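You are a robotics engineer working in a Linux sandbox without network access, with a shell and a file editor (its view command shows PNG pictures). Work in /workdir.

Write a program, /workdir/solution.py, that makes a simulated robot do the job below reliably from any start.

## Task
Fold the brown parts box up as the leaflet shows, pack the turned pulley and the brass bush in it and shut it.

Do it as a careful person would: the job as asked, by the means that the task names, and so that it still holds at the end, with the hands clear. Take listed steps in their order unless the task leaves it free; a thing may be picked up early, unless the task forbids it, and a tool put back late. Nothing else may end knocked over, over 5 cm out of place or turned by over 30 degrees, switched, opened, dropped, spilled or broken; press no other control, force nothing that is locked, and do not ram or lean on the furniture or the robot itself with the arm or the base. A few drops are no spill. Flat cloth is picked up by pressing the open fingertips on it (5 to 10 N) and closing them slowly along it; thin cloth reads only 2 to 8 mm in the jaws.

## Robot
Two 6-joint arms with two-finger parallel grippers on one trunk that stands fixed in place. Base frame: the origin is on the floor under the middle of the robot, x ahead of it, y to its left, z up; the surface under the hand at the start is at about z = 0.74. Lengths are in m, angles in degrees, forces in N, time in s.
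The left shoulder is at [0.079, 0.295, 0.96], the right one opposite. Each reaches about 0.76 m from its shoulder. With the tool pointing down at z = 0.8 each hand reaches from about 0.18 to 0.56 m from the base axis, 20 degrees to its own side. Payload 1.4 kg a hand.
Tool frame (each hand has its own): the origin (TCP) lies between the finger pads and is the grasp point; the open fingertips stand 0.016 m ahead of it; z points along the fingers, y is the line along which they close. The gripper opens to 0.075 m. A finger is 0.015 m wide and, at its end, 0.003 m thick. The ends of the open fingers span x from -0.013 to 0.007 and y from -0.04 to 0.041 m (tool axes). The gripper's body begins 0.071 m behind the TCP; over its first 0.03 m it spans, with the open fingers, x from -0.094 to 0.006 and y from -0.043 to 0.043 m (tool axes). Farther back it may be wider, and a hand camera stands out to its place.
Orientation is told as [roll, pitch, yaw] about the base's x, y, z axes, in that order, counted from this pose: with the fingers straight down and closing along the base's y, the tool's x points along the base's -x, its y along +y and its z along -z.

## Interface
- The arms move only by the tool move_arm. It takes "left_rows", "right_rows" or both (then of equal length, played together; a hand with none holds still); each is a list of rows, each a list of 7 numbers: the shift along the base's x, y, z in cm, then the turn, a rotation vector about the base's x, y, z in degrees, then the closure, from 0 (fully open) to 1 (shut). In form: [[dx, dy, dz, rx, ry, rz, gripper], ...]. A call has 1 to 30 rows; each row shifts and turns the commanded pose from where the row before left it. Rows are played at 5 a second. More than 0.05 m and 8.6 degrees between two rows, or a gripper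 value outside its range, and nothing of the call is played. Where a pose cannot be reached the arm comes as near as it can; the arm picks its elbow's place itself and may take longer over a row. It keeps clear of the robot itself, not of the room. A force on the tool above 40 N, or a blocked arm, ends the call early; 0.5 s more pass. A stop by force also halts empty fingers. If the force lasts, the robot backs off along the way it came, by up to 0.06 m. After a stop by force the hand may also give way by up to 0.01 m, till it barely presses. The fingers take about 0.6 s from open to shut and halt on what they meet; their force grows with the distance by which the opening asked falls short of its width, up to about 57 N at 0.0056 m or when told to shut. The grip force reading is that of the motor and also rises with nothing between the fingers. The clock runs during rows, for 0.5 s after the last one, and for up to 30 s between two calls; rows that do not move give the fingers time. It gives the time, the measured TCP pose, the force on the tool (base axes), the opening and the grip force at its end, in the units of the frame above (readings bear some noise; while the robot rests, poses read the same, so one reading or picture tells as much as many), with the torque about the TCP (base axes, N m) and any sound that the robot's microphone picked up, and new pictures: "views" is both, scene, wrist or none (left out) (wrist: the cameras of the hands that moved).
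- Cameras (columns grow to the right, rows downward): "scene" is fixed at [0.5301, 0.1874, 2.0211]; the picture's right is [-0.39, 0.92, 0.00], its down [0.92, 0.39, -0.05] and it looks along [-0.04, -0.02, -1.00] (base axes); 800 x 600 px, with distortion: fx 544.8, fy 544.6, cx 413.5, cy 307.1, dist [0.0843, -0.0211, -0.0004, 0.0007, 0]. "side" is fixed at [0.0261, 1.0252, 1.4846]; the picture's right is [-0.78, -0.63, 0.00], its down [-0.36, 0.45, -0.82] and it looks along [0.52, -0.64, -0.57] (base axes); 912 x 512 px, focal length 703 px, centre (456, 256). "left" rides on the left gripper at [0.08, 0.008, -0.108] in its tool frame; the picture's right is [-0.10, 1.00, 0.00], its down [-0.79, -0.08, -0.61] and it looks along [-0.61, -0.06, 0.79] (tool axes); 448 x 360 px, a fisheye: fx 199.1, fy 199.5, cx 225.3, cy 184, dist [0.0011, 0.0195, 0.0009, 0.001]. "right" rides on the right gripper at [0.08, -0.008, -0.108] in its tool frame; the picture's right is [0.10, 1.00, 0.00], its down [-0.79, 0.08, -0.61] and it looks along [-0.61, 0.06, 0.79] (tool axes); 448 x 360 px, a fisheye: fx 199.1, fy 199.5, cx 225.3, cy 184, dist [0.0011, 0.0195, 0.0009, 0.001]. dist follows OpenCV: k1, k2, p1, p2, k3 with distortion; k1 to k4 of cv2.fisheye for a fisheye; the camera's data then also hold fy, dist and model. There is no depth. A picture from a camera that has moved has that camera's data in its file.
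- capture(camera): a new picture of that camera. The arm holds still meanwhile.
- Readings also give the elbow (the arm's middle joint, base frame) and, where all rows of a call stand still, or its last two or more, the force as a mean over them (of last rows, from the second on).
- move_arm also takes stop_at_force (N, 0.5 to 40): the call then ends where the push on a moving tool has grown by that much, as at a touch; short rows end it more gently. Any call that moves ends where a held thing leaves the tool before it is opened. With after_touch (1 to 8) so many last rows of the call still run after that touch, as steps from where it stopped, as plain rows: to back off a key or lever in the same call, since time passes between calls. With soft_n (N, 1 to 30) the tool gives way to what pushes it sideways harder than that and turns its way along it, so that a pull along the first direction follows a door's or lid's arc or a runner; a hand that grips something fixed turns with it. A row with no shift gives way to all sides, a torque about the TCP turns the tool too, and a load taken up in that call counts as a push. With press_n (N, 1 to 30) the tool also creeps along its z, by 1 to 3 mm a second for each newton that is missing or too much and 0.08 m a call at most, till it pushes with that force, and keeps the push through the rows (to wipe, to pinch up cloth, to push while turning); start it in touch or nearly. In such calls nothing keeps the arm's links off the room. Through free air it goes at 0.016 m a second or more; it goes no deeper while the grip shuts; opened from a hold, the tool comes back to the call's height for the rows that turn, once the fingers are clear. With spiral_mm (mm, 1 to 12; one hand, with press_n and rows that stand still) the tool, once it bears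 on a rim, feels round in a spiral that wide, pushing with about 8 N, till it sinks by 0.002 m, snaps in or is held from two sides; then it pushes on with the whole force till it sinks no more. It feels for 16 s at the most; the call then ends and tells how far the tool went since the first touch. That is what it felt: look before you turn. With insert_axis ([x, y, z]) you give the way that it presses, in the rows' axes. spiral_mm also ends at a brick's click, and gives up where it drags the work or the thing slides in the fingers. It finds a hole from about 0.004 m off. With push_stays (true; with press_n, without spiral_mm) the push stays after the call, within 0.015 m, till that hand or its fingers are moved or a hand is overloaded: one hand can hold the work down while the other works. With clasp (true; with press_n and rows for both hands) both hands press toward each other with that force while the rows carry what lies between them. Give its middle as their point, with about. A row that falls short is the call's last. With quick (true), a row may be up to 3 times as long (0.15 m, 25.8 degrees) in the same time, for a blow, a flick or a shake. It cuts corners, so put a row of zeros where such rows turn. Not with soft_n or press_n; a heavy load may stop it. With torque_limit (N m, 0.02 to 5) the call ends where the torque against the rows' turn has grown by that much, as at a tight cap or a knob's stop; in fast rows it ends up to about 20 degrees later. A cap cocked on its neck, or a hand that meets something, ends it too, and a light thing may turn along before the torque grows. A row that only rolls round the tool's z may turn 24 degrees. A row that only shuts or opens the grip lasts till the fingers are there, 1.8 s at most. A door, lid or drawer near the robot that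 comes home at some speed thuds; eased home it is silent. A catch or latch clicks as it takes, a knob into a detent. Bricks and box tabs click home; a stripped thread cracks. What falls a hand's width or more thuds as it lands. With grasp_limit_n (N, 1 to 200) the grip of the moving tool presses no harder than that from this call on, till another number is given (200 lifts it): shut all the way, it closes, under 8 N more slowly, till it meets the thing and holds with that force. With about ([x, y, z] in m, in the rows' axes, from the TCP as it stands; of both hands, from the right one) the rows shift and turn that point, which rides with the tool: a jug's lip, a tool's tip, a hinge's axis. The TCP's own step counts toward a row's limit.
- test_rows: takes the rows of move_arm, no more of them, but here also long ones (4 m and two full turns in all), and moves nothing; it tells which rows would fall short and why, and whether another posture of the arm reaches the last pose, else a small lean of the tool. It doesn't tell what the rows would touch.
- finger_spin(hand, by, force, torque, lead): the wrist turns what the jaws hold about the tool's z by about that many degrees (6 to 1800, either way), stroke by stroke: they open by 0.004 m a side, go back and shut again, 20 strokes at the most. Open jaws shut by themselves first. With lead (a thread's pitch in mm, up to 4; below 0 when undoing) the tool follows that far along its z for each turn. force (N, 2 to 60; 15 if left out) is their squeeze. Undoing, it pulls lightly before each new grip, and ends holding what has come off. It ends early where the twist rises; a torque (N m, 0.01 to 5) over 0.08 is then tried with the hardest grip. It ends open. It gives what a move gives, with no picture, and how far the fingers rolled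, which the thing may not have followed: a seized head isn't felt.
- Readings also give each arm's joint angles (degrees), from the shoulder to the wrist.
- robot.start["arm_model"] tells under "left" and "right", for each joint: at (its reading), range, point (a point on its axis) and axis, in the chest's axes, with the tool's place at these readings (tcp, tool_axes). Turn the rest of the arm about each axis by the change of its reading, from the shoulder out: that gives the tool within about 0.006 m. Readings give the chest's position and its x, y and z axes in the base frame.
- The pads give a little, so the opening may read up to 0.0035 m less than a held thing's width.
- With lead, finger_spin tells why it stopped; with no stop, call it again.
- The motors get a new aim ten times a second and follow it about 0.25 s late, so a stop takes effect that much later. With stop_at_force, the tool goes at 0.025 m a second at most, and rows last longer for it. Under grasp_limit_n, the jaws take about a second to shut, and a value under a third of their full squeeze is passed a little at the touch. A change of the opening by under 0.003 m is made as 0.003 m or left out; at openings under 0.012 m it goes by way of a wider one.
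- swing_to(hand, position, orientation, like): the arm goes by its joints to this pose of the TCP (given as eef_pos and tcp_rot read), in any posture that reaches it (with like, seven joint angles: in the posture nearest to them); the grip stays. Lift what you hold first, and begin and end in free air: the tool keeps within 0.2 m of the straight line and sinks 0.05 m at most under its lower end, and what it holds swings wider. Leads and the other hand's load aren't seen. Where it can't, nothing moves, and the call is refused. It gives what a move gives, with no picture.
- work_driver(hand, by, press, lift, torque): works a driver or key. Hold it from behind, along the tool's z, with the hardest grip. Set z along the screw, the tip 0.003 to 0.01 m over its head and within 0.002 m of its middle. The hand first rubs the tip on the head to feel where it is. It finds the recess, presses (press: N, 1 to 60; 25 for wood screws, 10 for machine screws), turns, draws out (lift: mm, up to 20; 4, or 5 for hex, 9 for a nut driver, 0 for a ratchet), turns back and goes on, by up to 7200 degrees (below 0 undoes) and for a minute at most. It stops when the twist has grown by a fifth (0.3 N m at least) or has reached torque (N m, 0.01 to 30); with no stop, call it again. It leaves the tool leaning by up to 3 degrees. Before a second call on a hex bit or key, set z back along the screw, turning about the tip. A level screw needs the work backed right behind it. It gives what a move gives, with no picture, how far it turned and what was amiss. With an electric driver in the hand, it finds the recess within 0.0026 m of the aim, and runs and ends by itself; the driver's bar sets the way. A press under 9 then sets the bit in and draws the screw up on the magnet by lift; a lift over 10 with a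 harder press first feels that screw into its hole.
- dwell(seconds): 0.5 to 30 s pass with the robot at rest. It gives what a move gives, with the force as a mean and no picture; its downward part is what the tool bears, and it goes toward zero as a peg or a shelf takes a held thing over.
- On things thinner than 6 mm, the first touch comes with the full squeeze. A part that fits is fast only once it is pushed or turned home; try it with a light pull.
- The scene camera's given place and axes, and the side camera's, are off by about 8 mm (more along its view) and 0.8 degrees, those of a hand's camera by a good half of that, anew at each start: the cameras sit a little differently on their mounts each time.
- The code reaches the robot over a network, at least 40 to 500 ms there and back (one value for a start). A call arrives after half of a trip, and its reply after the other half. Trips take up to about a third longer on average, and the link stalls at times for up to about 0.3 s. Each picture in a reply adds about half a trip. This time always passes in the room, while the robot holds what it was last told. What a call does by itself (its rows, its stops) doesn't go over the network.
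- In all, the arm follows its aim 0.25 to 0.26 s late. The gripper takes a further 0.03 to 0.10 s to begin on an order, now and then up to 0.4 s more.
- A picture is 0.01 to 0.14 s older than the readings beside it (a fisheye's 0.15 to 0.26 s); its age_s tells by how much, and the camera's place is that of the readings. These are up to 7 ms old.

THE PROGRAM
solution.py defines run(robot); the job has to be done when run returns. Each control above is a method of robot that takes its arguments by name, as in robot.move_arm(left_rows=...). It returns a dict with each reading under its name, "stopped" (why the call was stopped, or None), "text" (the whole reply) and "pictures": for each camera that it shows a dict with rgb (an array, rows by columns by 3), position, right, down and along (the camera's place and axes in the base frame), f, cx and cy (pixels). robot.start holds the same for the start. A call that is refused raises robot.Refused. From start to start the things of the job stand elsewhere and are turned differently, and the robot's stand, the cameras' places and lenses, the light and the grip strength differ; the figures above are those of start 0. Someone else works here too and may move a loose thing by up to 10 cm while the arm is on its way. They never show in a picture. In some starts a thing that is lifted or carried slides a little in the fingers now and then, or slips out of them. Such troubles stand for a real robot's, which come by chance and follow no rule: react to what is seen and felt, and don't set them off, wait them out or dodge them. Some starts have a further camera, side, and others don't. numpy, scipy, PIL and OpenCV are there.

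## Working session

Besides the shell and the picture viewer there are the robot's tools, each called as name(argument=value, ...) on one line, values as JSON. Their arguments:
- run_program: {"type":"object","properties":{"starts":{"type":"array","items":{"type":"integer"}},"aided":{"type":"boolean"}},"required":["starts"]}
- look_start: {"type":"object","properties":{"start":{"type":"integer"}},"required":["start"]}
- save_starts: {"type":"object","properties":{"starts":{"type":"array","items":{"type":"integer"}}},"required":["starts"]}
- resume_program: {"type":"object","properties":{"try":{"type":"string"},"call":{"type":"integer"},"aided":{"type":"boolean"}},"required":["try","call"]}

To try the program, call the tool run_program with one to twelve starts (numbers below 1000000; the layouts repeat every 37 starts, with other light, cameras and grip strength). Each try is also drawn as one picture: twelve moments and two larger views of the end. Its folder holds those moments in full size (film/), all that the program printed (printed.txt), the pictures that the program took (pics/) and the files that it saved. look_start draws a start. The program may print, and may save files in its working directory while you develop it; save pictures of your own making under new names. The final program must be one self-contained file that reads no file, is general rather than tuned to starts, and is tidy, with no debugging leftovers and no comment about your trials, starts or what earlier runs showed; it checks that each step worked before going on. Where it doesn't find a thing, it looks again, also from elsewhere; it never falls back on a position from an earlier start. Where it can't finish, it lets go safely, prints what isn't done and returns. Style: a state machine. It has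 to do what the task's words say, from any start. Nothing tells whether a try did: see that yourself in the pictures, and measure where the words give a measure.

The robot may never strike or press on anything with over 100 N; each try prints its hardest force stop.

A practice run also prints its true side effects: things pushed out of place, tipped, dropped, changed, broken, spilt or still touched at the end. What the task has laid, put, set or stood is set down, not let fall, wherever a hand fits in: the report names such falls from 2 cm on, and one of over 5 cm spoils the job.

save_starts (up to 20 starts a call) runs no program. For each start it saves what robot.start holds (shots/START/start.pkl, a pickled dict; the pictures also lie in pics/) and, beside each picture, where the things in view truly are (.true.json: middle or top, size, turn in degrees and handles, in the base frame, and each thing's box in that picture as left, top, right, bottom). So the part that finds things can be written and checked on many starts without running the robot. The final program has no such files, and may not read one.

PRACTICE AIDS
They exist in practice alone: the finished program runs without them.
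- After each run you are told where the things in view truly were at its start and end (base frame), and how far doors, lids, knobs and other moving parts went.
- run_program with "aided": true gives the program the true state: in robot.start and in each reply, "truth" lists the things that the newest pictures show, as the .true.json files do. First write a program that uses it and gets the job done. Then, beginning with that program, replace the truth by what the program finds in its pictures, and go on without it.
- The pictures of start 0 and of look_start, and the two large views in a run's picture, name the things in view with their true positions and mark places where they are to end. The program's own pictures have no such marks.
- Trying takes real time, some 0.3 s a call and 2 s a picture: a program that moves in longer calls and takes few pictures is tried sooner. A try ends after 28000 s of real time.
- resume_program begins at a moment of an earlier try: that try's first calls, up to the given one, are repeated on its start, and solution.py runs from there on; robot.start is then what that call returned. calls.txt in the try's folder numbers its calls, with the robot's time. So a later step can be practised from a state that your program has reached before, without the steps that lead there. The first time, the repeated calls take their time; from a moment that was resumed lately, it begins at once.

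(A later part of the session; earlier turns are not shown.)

run_program(starts=[14,32,24,29,34,11], aided=true)

```text
start 14: the program ran to its end; ended at 216 s after 125 calls; force stops 0; side effects: none; picture: runs/091_start14/film.png
truly, at the start (base frame, m): brown parts box middle [0.275, 0.247, 0.741], turned -31.0 degrees; turned pulley middle [0.331, -0.037, 0.748], turned -54.0 degrees; brown parts box inside top [0.276, 0.248, 0.743], turned -31.0 degrees; brass bush middle [0.403, 0.058, 0.749], turned -99.0 degrees; brown parts box left side middle [0.171, 0.308, 0.741], turned to -0.0 degrees (shut 90.0, open 0.0); brown parts box left back ear middle [0.216, 0.384, 0.741], turned to 0.0 degrees (shut 90.0, open 0.0); brown parts box back wall middle [0.321, 0.325, 0.741], turned to -0.0 degrees (shut 90.0, open 0.0); brown parts box left front ear middle [0.127, 0.233, 0.741], turned to -0.0 degrees (shut 90.0, open 0.0); brown parts box left lid wing middle [0.274, 0.456, 0.741], turned to 0.0 degrees (shut 90.0, open 0.0); brown parts box front wall middle [0.229, 0.169, 0.741], turned to -0.0 degrees (shut 90.0, open 0.0); brown parts box lid middle [0.365, 0.399, 0.741], turned to -0.0 degrees (shut 90.0, open 0.0); brown parts box wall top middle [0.213, 0.141, 0.741], turned to -0.0 degrees (shut 90.0, open 0.0); brown parts box right side middle [0.379, 0.185, 0.741], turned to -0.0 degrees (shut 90.0, open 0.0); brown parts box right back ear middle [0.424, 0.261, 0.741], turned to 0.0 degrees (shut 90.0, open 0.0); brown parts box inner wall middle [0.196, 0.113, 0.741], turned to -0.0 degrees (shut 90.0, open 0.0); brown parts box lid flap middle [0.406, 0.468, 0.741], turned to -0.0 degrees (shut 90.0, open 0.0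)
truly, at the end (base frame, m): brown parts box middle [0.255, 0.26, 0.741], turned -1.0 degrees; turned pulley middle [0.572, -0.208, 0.748], turned -91.0 degrees; brown parts box inside top [0.255, 0.262, 0.743], turned -1.0 degrees; brass bush middle [0.505, -0.288, 0.749], turned 136.0 degrees; brown parts box back wall middle [0.256, 0.351, 0.741], turned to -0.0 degrees (shut 90.0, open 0.0); brown parts box front wall middle [0.254, 0.169, 0.742], turned to 0.0 degrees (shut 90.0, open 0.0); brown parts box left side middle [0.134, 0.261, 0.742], turned to 0.0 degrees (shut 90.0, open 0.0); brown parts box right side middle [0.376, 0.259, 0.742], turned to 0.0 degrees (shut 90.0, open 0.0); brown parts box left back ear middle [0.135, 0.349, 0.742], turned to 0.0 degrees (shut 90.0, open 0.0); brown parts box right back ear middle [0.376, 0.346, 0.742], turned to 0.0 degrees (shut 90.0, open 0.0); brown parts box lid middle [0.257, 0.436, 0.742], turned to 0.0 degrees (shut 90.0, open 0.0); brown parts box wall top middle [0.254, 0.137, 0.742], turned to -0.0 degrees (shut 90.0, open 0.0); brown parts box left front ear middle [0.134, 0.174, 0.742], turned to 0.0 degrees (shut 90.0, open 0.0); brown parts box right front ear middle [0.375, 0.171, 0.742], turned to 0.3 degrees (shut 90.0, open 0.0); brown parts box left lid wing middle [0.149, 0.44, 0.742], turned to 0.0 degrees (shut 90.0, open 0.0); brown parts box inner wall middle [0.253, 0.105, 0.742], turned to -0.0 degrees (shut 90.0, open 0.0)
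truly, parts that move: brown parts box left side turns from 90 (shut) to 0 (open) degrees: -0 at the start, -0 to -0 on the way, 0 at the end; brown parts box left back ear turns from 90 (shut) to 0 (open) degrees: 0 at the start, 0 to 0 on the way, 0 at the end; brown parts box back wall turns from 90 (shut) to 0 (open) degrees: -0 at the start, -0 to -0 on the way, -0 at the end; brown parts box left front ear turns from 90 (shut) to 0 (open) degrees: -0 at the start, -0 to -0 on the way, 0 at the end; brown parts box left lid wing turns from 90 (shut) to 0 (open) degrees: 0 at the start, 0 to 0 on the way, 0 at the end; brown parts box front wall turns from 90 (shut) to 0 (open) degrees: -0 at the start, -0 to -0 on the way, 0 at the end; brown parts box lid turns from 90 (shut) to 0 (open) degrees: -0 at the start, -0 to -0 on the way, 0 at the end; brown parts box wall top turns from 90 (shut) to 0 (open) degrees: -0 at the start, -0 to -0 on the way, -0 at the end
place: there is no way to push the blank
place: there is no way to push the blank
place: there is no way to push the blank
The box is folded, packed and shut.

start 32: the program ran to its end; ended at 1347 s after 591 calls; force stops 0; side effects: none; picture: runs/091_start32/film.png
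truly, at the start (base frame, m): brown parts box middle [0.348, 0.081, 0.741], turned -154.0 degrees; turned pulley middle [0.266, -0.115, 0.748], turned 175.0 degrees; brown parts box inside top [0.349, 0.079, 0.743], turned -154.0 degrees; brass bush middle [0.244, -0.22, 0.749], turned -104.0 degrees; brown parts box front wall middle [0.308, 0.162, 0.741], turned to -0.0 degrees (shut 90.0, open 0.0); brown parts box right lid wing middle [0.33, -0.127, 0.741], turned to 0.0 degrees (shut 90.0, open 0.0); brown parts box wall top middle [0.293, 0.191, 0.741], turned to -0.0 degrees (shut 90.0, open 0.0); brown parts box inner wall middle [0.279, 0.22, 0.741], turned to -0.0 degrees (shut 90.0, open 0.0); brown parts box right front ear middle [0.201, 0.106, 0.741], turned to -0.0 degrees (shut 90.0, open 0.0); brown parts box right back ear middle [0.279, -0.051, 0.741], turned to 0.0 degrees (shut 90.0, open 0.0); brown parts box right side middle [0.24, 0.028, 0.741], turned to -0.0 degrees (shut 90.0, open 0.0); brown parts box left front ear middle [0.417, 0.213, 0.741], turned to -0.0 degrees (shut 90.0, open 0.0); brown parts box left side middle [0.456, 0.134, 0.741], turned to -0.0 degrees (shut 90.0, open 0.0); brown parts box back wall middle [0.388, 0.0, 0.741], turned to -0.0 degrees (shut 90.0, open 0.0); brown parts box lid middle [0.426, -0.077, 0.741], turned to -0.0 degrees (shut 90.0, open 0.0); brown parts box lid flap middle [0.462, -0.15, 0.741], turned to -0.0 degrees (shut 90.0, open 0.0)
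truly, at the end (base frame, m): brown parts box middle [0.352, -0.061, 0.741], turned 1.0 degrees; turned pulley middle [0.315, -0.059, 0.751], turned 84.0 degrees; brown parts box inside top [0.352, -0.059, 0.743], turned 1.0 degrees; brass bush middle [0.381, -0.058, 0.752], turned -177.0 degrees; brown parts box left front ear middle [0.291, -0.12, 0.77], turned to 89.6 degrees (shut 90.0, open 0.0); brown parts box wall top middle [0.353, -0.119, 0.8], turned to 80.9 degrees (shut 90.0, open 0.0); brown parts box front wall middle [0.353, -0.123, 0.771], turned to 89.6 degrees (shut 90.0, open 0.0); brown parts box inner wall middle [0.353, -0.115, 0.772], turned to 98.3 degrees (shut 90.0, open 0.0); brown parts box lid flap middle [0.353, -0.111, 0.777], turned to 88.4 degrees (shut 90.0, open 0.0); brown parts box left side middle [0.26, -0.063, 0.771], turned to 90.2 degrees (shut 90.0, open 0.0); brown parts box left lid wing middle [0.267, -0.058, 0.78], turned to 97.3 degrees (shut 90.0, open 0.0); brown parts box right front ear middle [0.415, -0.118, 0.771], turned to 89.6 degrees (shut 90.0, open 0.0); leaflet middle [0.573, 0.439, 0.873], turned -94.0 degrees; brown parts box left back ear middle [0.289, -0.004, 0.77], turned to 89.5 degrees (shut 90.0, open 0.0); brown parts box back wall middle [0.35, 0.002, 0.771], turned to 87.8 degrees (shut 90.0, open 0.0); brown parts box lid middle [0.352, -0.054, 0.8], turned to 91.4 degrees (shut 90.0, open 0.0)
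truly, parts that move: brown parts box front wall turns from 90 (shut) to 0 (open) degrees: -0 at the start, -0.2 to 90.5 on the way, 89.6 at the end; brown parts box right lid wing turns from 90 (shut) to 0 (open) degrees: 0 at the start, -0.1 to 163.5 on the way, 95.6 at the end; brown parts box wall top turns from 90 (shut) to 0 (open) degrees: -0 at the start, -0 to 97.8 on the way, 80.9 at the end; brown parts box inner wall turns from 90 (shut) to 0 (open) degrees: -0 at the start, -0 to 107.7 on the way, 98.3 at the end; brown parts box right front ear turns from 90 (shut) to 0 (open) degrees: -0 at the start, -29.6 to 139.5 on the way, 89.6 at the end; brown parts box right back ear turns from 90 (shut) to 0 (open) degrees: 0 at the start, -29.6 to 147.7 on the way, 89.5 at the end; brown parts box right side turns from 90 (shut) to 0 (open) degrees: -0 at the start, -0 to 147.4 on the way, 89.2 at the end; brown parts box left front ear turns from 90 (shut) to 0 (open) degrees: -0 at the start, -30.4 to 139.8 on the way, 89.6 at the end
The box is folded, packed and shut.

start 24: the program ran to its end; ended at 1423 s after 592 calls; force stops 0; side effects: none; picture: runs/091_start24/film.png
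truly, at the start (base frame, m): brown parts box middle [0.299, 0.181, 0.741], turned -106.0 degrees; turned pulley middle [0.186, -0.029, 0.748], turned 41.0 degrees; brown parts box inside top [0.3, 0.181, 0.743], turned -106.0 degrees; brass bush middle [0.392, -0.062, 0.749], turned -30.0 degrees; brown parts box left side middle [0.331, 0.298, 0.741], turned to -0.0 degrees (shut 90.0, open 0.0); brown parts box left back ear middle [0.416, 0.274, 0.741], turned to 0.0 degrees (shut 90.0, open 0.0); brown parts box back wall middle [0.386, 0.157, 0.741], turned to -0.0 degrees (shut 90.0, open 0.0); brown parts box left front ear middle [0.247, 0.321, 0.741], turned to -0.0 degrees (shut 90.0, open 0.0); brown parts box front wall middle [0.211, 0.206, 0.741], turned to -0.0 degrees (shut 90.0, open 0.0); brown parts box wall top middle [0.18, 0.215, 0.741], turned to -0.0 degrees (shut 90.0, open 0.0); brown parts box inner wall middle [0.149, 0.223, 0.741], turned to -0.0 degrees (shut 90.0, open 0.0); brown parts box left lid wing middle [0.5, 0.237, 0.741], turned to 0.0 degrees (shut 90.0, open 0.0); brown parts box lid middle [0.468, 0.134, 0.741], turned to -0.0 degrees (shut 90.0, open 0.0); brown parts box right side middle [0.266, 0.065, 0.741], turned to -0.0 degrees (shut 90.0, open 0.0); brown parts box right back ear middle [0.351, 0.042, 0.741], turned to 0.0 degrees (shut 90.0, open 0.0); brown parts box right front ear middle [0.182, 0.089, 0.741], turned to -0.0 degrees (shut 90.0, open 0.0)
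truly, at the end (base frame, m): brown parts box middle [0.359, -0.068, 0.741], turned -1.0 degrees; turned pulley middle [0.319, -0.067, 0.751], turned 25.0 degrees; brown parts box inside top [0.359, -0.066, 0.743], turned -1.0 degrees; brass bush middle [0.388, -0.066, 0.752], turned -67.0 degrees; brown parts box left front ear middle [0.296, -0.126, 0.771], turned to 89.6 degrees (shut 90.0, open 0.0); brown parts box wall top middle [0.358, -0.127, 0.8], turned to 82.6 degrees (shut 90.0, open 0.0); brown parts box front wall middle [0.358, -0.13, 0.771], turned to 89.6 degrees (shut 90.0, open 0.0); brown parts box inner wall middle [0.358, -0.123, 0.772], turned to 96.7 degrees (shut 90.0, open 0.0); brown parts box lid flap middle [0.358, -0.118, 0.776], turned to 88.2 degrees (shut 90.0, open 0.0); brown parts box right front ear middle [0.421, -0.127, 0.771], turned to 89.6 degrees (shut 90.0, open 0.0); brown parts box left side middle [0.267, -0.067, 0.771], turned to 89.2 degrees (shut 90.0, open 0.0); brown parts box left lid wing middle [0.276, -0.063, 0.78], turned to 100.7 degrees (shut 90.0, open 0.0); brown parts box lid middle [0.359, -0.061, 0.8], turned to 91.6 degrees (shut 90.0, open 0.0); brown parts box left back ear middle [0.297, -0.009, 0.771], turned to 89.5 degrees (shut 90.0, open 0.0); brown parts box back wall middle [0.36, -0.005, 0.771], turned to 87.8 degrees (shut 90.0, open 0.0); brown parts box right back ear middle [0.422, -0.011, 0.771], turned to 89.5 degrees (shut 90.0, open 0.0)
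truly, parts that move: brown parts box left side turns from 90 (shut) to 0 (open) degrees: -0 at the start, -0 to 147.2 on the way, 89.2 at the end; brown parts box left back ear turns from 90 (shut) to 0 (open) degrees: 0 at the start, -28.6 to 147.9 on the way, 89.5 at the end; brown parts box back wall turns from 90 (shut) to 0 (open) degrees: -0 at the start, -0.6 to 90.4 on the way, 87.8 at the end; brown parts box left front ear turns from 90 (shut) to 0 (open) degrees: -0 at the start, -28.6 to 139.5 on the way, 89.6 at the end; brown parts box front wall turns from 90 (shut) to 0 (open) degrees: -0 at the start, -0.8 to 90.9 on the way, 89.6 at the end; brown parts box wall top turns from 90 (shut) to 0 (open) degrees: -0 at the start, -0 to 97.3 on the way, 82.6 at the end; brown parts box inner wall turns from 90 (shut) to 0 (open) degrees: -0 at the start, -0 to 110.8 on the way, 96.7 at the end; brown parts box left lid wing turns from 90 (shut) to 0 (open) degrees: 0 at the start, 0 to 170.9 on the way, 100.7 at the end
The box is folded, packed and shut.

start 29: the program ran to its end; ended at 1193 s after 499 calls; force stops 0; side effects: none; picture: runs/091_start29/film.png
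truly, at the start (base frame, m): brown parts box middle [0.38, -0.04, 0.741], turned -109.0 degrees; turned pulley middle [0.439, -0.313, 0.748], turned -30.0 degrees; brown parts box inside top [0.381, -0.04, 0.743], turned -109.0 degrees; brass bush middle [0.318, -0.257, 0.749], turned 129.0 degrees; leaflet middle [0.524, 0.401, 0.873], turned -104.0 degrees; brown parts box right back ear middle [0.423, -0.182, 0.741], turned to 0.0 degrees (shut 90.0, open 0.0); brown parts box right side middle [0.34, -0.154, 0.741], turned to -0.0 degrees (shut 90.0, open 0.0); brown parts box right front ear middle [0.257, -0.124, 0.741], turned to -0.0 degrees (shut 90.0, open 0.0); brown parts box right lid wing middle [0.513, -0.201, 0.741], turned to 0.0 degrees (shut 90.0, open 0.0); brown parts box left front ear middle [0.337, 0.103, 0.741], turned to -0.0 degrees (shut 90.0, open 0.0); brown parts box back wall middle [0.466, -0.07, 0.741], turned to -0.0 degrees (shut 90.0, open 0.0); brown parts box lid middle [0.546, -0.098, 0.741], turned to -0.0 degrees (shut 90.0, open 0.0); brown parts box left side middle [0.42, 0.074, 0.741], turned to -0.0 degrees (shut 90.0, open 0.0); brown parts box front wall middle [0.294, -0.01, 0.741], turned to -0.0 degrees (shut 90.0, open 0.0); brown parts box wall top middle [0.264, 0.001, 0.741], turned to -0.0 degrees (shut 90.0, open 0.0); brown parts box inner wall middle [0.234, 0.012, 0.741], turned to -0.0 degrees (shut 90.0, open 0.0)
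truly, at the end (base frame, m): brown parts box middle [0.319, -0.069, 0.742], turned 8.0 degrees; turned pulley middle [0.461, -0.354, 0.748], turned -35.0 degrees; brown parts box inside top [0.319, -0.067, 0.743], turned 8.0 degrees; brass bush middle [0.32, -0.381, 0.749], turned 77.0 degrees; brown parts box wall top middle [0.328, -0.127, 0.8], turned to 80.1 degrees (shut 90.0, open 0.0); brown parts box front wall middle [0.328, -0.13, 0.771], turned to 89.6 degrees (shut 90.0, open 0.0); brown parts box inner wall middle [0.327, -0.123, 0.772], turned to 99.1 degrees (shut 90.0, open 0.0); brown parts box lid flap middle [0.283, 0.176, 0.761], turned to 53.5 degrees (shut 90.0, open 0.0); brown parts box left front ear middle [0.266, -0.136, 0.771], turned to 89.6 degrees (shut 90.0, open 0.0); brown parts box left side middle [0.229, -0.082, 0.771], turned to 89.6 degrees (shut 90.0, open 0.0); brown parts box right side middle [0.41, -0.056, 0.771], turned to 90.2 degrees (shut 90.0, open 0.0); brown parts box left lid wing middle [0.211, 0.096, 0.762], turned to 101.4 degrees (shut 90.0, open 0.0); brown parts box lid middle [0.294, 0.105, 0.742], turned to -0.0 degrees (shut 90.0, open 0.0); brown parts box right lid wing middle [0.377, 0.121, 0.762], turned to 95.2 degrees (shut 90.0, open 0.0); brown parts box left back ear middle [0.249, -0.019, 0.771], turned to 87.1 degrees (shut 90.0, open 0.0); brown parts box right back ear middle [0.372, 0.002, 0.771], turned to 81.2 degrees (shut 90.0, open 0.0)
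truly, parts that move: brown parts box right back ear turns from 90 (shut) to 0 (open) degrees: 0 at the start, -37.8 to 147.3 on the way, 81.2 at the end; brown parts box right side turns from 90 (shut) to 0 (open) degrees: -0 at the start, -0 to 149.4 on the way, 90.2 at the end; brown parts box right front ear turns from 90 (shut) to 0 (open) degrees: -0 at the start, -37.8 to 139.9 on the way, 89.6 at the end; brown parts box right lid wing turns from 90 (shut) to 0 (open) degrees: 0 at the start, 0 to 160 on the way, 95.2 at the end; brown parts box left front ear turns from 90 (shut) to 0 (open) degrees: -0 at the start, -33.1 to 139.6 on the way, 89.6 at the end; brown parts box back wall turns from 90 (shut) to 0 (open) degrees: -0 at the start, -1.5 to 1.3 on the way, -0.2 at the end; brown parts box lid turns from 90 (shut) to 0 (open) degrees: -0 at the start, -0.1 to 1.3 on the way, -0 at the end; brown parts box left side turns from 90 (shut) to 0 (open) degrees: -0 at the start, -0.1 to 148.2 on the way, 89.6 at the end
back_wall: the left arm fell short
back_wall: the left arm fell short
^^^^^^^^^^^^^^^^^^^^^^^^^^^^^^^^^^^^^^^^^^^
  File "/workdir/w/dbg.py", line 44, in call
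    try: rep=getattr(s.r,name)(**k)
             ~~~~~~~~~~~~~~~~~^^^^^
           ~~~~~~~~~~~~^^
Refused: it found no way there; nothing moved

start 34: the program ran to its end; ended at 941 s after 424 calls; force stops 0; side effects: pk box is still touched; picture: runs/091_start34/film.png
truly, at the start (base frame, m): brown parts box middle [0.468, 0.214, 0.741], turned 114.0 degrees; turned pulley middle [0.583, -0.033, 0.748], turned -139.0 degrees; brown parts box inside top [0.467, 0.213, 0.743], turned 114.0 degrees; brass bush middle [0.368, -0.065, 0.749], turned -128.0 degrees; brown parts box right back ear middle [0.339, 0.287, 0.741], turned to 0.0 degrees (shut 90.0, open 0.0); brown parts box back wall middle [0.386, 0.176, 0.741], turned to -0.0 degrees (shut 90.0, open 0.0); brown parts box right side middle [0.418, 0.324, 0.741], turned to -0.0 degrees (shut 90.0, open 0.0); brown parts box right lid wing middle [0.261, 0.238, 0.741], turned to 0.0 degrees (shut 90.0, open 0.0); brown parts box lid middle [0.308, 0.141, 0.741], turned to -0.0 degrees (shut 90.0, open 0.0); brown parts box right front ear middle [0.498, 0.36, 0.741], turned to -0.0 degrees (shut 90.0, open 0.0); brown parts box front wall middle [0.551, 0.252, 0.741], turned to -0.0 degrees (shut 90.0, open 0.0); brown parts box left back ear middle [0.438, 0.068, 0.741], turned to 0.0 degrees (shut 90.0, open 0.0); brown parts box left side middle [0.518, 0.104, 0.741], turned to -0.0 degrees (shut 90.0, open 0.0); brown parts box lid flap middle [0.234, 0.108, 0.741], turned to -0.0 degrees (shut 90.0, open 0.0); brown parts box left lid wing middle [0.35, 0.042, 0.741], turned to 0.0 degrees (shut 90.0, open 0.0); brown parts box wall top middle [0.58, 0.265, 0.741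], turned to -0.0 degrees (shut 90.0, open 0.0)
truly, at the end (base frame, m): brown parts box middle [0.369, -0.021, 0.741], turned 29.0 degrees; turned pulley middle [0.575, -0.262, 0.748], turned -162.0 degrees; brown parts box inside top [0.368, -0.019, 0.743], turned 29.0 degrees; brass bush middle [0.509, -0.224, 0.749], turned -144.0 degrees; brown parts box left back ear middle [0.285, 0.001, 0.771], turned to 88.1 degrees (shut 90.0, open 0.0); brown parts box back wall middle [0.325, 0.059, 0.741], turned to 0.1 degrees (shut 90.0, open 0.0); brown parts box left side middle [0.288, -0.065, 0.771], turned to 88.2 degrees (shut 90.0, open 0.0); brown parts box right back ear middle [0.395, 0.064, 0.771], turned to 82.9 degrees (shut 90.0, open 0.0); brown parts box left front ear middle [0.344, -0.105, 0.771], turned to 82.3 degrees (shut 90.0, open 0.0); brown parts box right side middle [0.45, 0.024, 0.771], turned to 88.2 degrees (shut 90.0, open 0.0); brown parts box front wall middle [0.413, -0.1, 0.742], turned to 0.9 degrees (shut 90.0, open 0.0); brown parts box right front ear middle [0.454, -0.044, 0.771], turned to 82.4 degrees (shut 90.0, open 0.0); brown parts box wall top middle [0.428, -0.127, 0.745], turned to 45.4 degrees (shut 90.0, open 0.0); brown parts box lid middle [0.284, 0.134, 0.742], turned to -0.0 degrees (shut 90.0, open 0.0); brown parts box inner wall middle [0.438, -0.146, 0.768], turned to 1.4 degrees (shut 90.0, open 0.0); brown parts box left lid wing middle [0.188, 0.084, 0.742], turned to 0.3 degrees (shut 90.0, open 0.0)
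truly, parts that move: brown parts box right back ear turns from 90 (shut) to 0 (open) degrees: 0 at the start, -33.9 to 148 on the way, 82.9 at the end; brown parts box back wall turns from 90 (shut) to 0 (open) degrees: -0 at the start, -0.9 to 0.8 on the way, 0.1 at the end; brown parts box right side turns from 90 (shut) to 0 (open) degrees: -0 at the start, -0 to 148.5 on the way, 88.2 at the end; brown parts box right lid wing turns from 90 (shut) to 0 (open) degrees: 0 at the start, -0.1 to 0.4 on the way, 0.4 at the end; brown parts box lid turns from 90 (shut) to 0 (open) degrees: -0 at the start, -0.1 to 0.9 on the way, -0 at the end; brown parts box right front ear turns from 90 (shut) to 0 (open) degrees: -0 at the start, -34 to 139.7 on the way, 82.4 at the end; brown parts box front wall turns from 90 (shut) to 0 (open) degrees: -0 at the start, -0.4 to 7.5 on the way, 0.9 at the end; brown parts box left back ear turns from 90 (shut) to 0 (open) degrees: 0 at the start, -31.1 to 148.6 on the way, 88.1 at the end
clear: the fingers have missed the bush
front_wall: the right hand cannot reach [ 473. -182.  100.]
front_wall: the right hand cannot reach [ 474. -183.  100.]
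The box is folded, packed and shut.

start 11: the program ran to its end; ended at 1756 s after 741 calls; force stops 0; side effects: none; picture: runs/091_start11/film.png
truly, at the start (base frame, m): brown parts box middle [0.454, 0.127, 0.741], turned -170.0 degrees; turned pulley middle [0.592, -0.205, 0.748], turned 77.0 degrees; brown parts box inside top [0.454, 0.126, 0.743], turned -170.0 degrees; brass bush middle [0.383, -0.175, 0.749], turned -36.0 degrees; brown parts box right side middle [0.335, 0.106, 0.741], turned to -0.0 degrees (shut 90.0, open 0.0); brown parts box right front ear middle [0.32, 0.193, 0.741], turned to -0.0 degrees (shut 90.0, open 0.0); brown parts box right back ear middle [0.351, 0.02, 0.741], turned to 0.0 degrees (shut 90.0, open 0.0); brown parts box front wall middle [0.438, 0.217, 0.741], turned to -0.0 degrees (shut 90.0, open 0.0); brown parts box back wall middle [0.47, 0.038, 0.741], turned to -0.0 degrees (shut 90.0, open 0.0); brown parts box wall top middle [0.433, 0.249, 0.741], turned to -0.0 degrees (shut 90.0, open 0.0); brown parts box right lid wing middle [0.379, -0.068, 0.741], turned to 0.0 degrees (shut 90.0, open 0.0); brown parts box inner wall middle [0.427, 0.28, 0.741], turned to -0.0 degrees (shut 90.0, open 0.0); brown parts box lid flap middle [0.499, -0.126, 0.741], turned to -0.0 degrees (shut 90.0, open 0.0); brown parts box lid middle [0.485, -0.046, 0.741], turned to -0.0 degrees (shut 90.0, open 0.0); brown parts box left side middle [0.573, 0.148, 0.741], turned to -0.0 degrees (shut 90.0, open 0.0); brown parts box left front ear middle [0.558, 0.235, 0.741], turned to -0.0 degrees (shut 90.0, open 0.0)
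truly, at the end (base frame, m): brown parts box middle [0.354, -0.096, 0.741], turned -3.0 degrees; turned pulley middle [0.318, -0.092, 0.751], turned 113.0 degrees; brown parts box inside top [0.354, -0.094, 0.743], turned -3.0 degrees; brass bush middle [0.384, -0.091, 0.752], turned -79.0 degrees; brown parts box left lid wing middle [0.28, 0.068, 0.793], turned to 101.0 degrees (shut 90.0, open 0.0); brown parts box wall top middle [0.35, -0.155, 0.8], turned to 81.3 degrees (shut 90.0, open 0.0); brown parts box left front ear middle [0.288, -0.151, 0.771], turned to 89.6 degrees (shut 90.0, open 0.0); brown parts box front wall middle [0.35, -0.158, 0.771], turned to 89.6 degrees (shut 90.0, open 0.0); brown parts box left back ear middle [0.295, -0.033, 0.771], turned to 86.9 degrees (shut 90.0, open 0.0); brown parts box inner wall middle [0.351, -0.151, 0.772], turned to 97.9 degrees (shut 90.0, open 0.0); brown parts box left side middle [0.262, -0.091, 0.771], turned to 89.4 degrees (shut 90.0, open 0.0); brown parts box lid flap middle [0.367, 0.125, 0.828], turned to 44.8 degrees (shut 90.0, open 0.0); brown parts box right front ear middle [0.412, -0.158, 0.771], turned to 89.6 degrees (shut 90.0, open 0.0); brown parts box lid middle [0.364, 0.071, 0.774], turned to 28.9 degrees (shut 90.0, open 0.0); brown parts box back wall middle [0.359, -0.006, 0.743], turned to 2.9 degrees (shut 90.0, open 0.0); brown parts box right back ear middle [0.42, -0.038, 0.771], turned to 82.2 degrees (shut 90.0, open 0.0)
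truly, parts that move: brown parts box right side turns from 90 (shut) to 0 (open) degrees: -0 at the start, -0 to 147.5 on the way, 89.7 at the end; brown parts box right front ear turns from 90 (shut) to 0 (open) degrees: -0 at the start, -29.8 to 140 on the way, 89.6 at the end; brown parts box right back ear turns from 90 (shut) to 0 (open) degrees: 0 at the start, -29.7 to 147.9 on the way, 82.2 at the end; brown parts box front wall turns from 90 (shut) to 0 (open) degrees: -0 at the start, -1.2 to 90.4 on the way, 89.6 at the end; brown parts box back wall turns from 90 (shut) to 0 (open) degrees: -0 at the start, -1.4 to 21.8 on the way, 2.9 at the end; brown parts box wall top turns from 90 (shut) to 0 (open) degrees: -0 at the start, -0 to 97.5 on the way, 81.3 at the end; brown parts box right lid wing turns from 90 (shut) to 0 (open) degrees: 0 at the start, 0 to 170.1 on the way, 84.2 at the end; brown parts box inner wall turns from 90 (shut) to 0 (open) degrees: -0 at the start, -0 to 110.2 on the way, 97.9 at the end
The box is folded, packed and shut.
```

```bash
cd /workdir; wc -l src/*.py; cat w/cfg.py
```

```text
   210 src/a_base.py
   209 src/b_arm.py
   209 src/c_view.py
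   183 src/d_track.py
   159 src/e_rig.py
   174 src/f_poses.py
   177 src/g_plan.py
   323 src/h_hands.py
   355 src/j_job.py
  1999 total
TRACE='push_blank carry_box poke fold_over turn_ear pick set_down back_off raise_back_wall tuck seat_tabs'.split()
PEEK='poke turn_ear fold_over raise_back_wall set_down seat_tabs tuck'.split()
CAM='scene'
MAXSET=3
```

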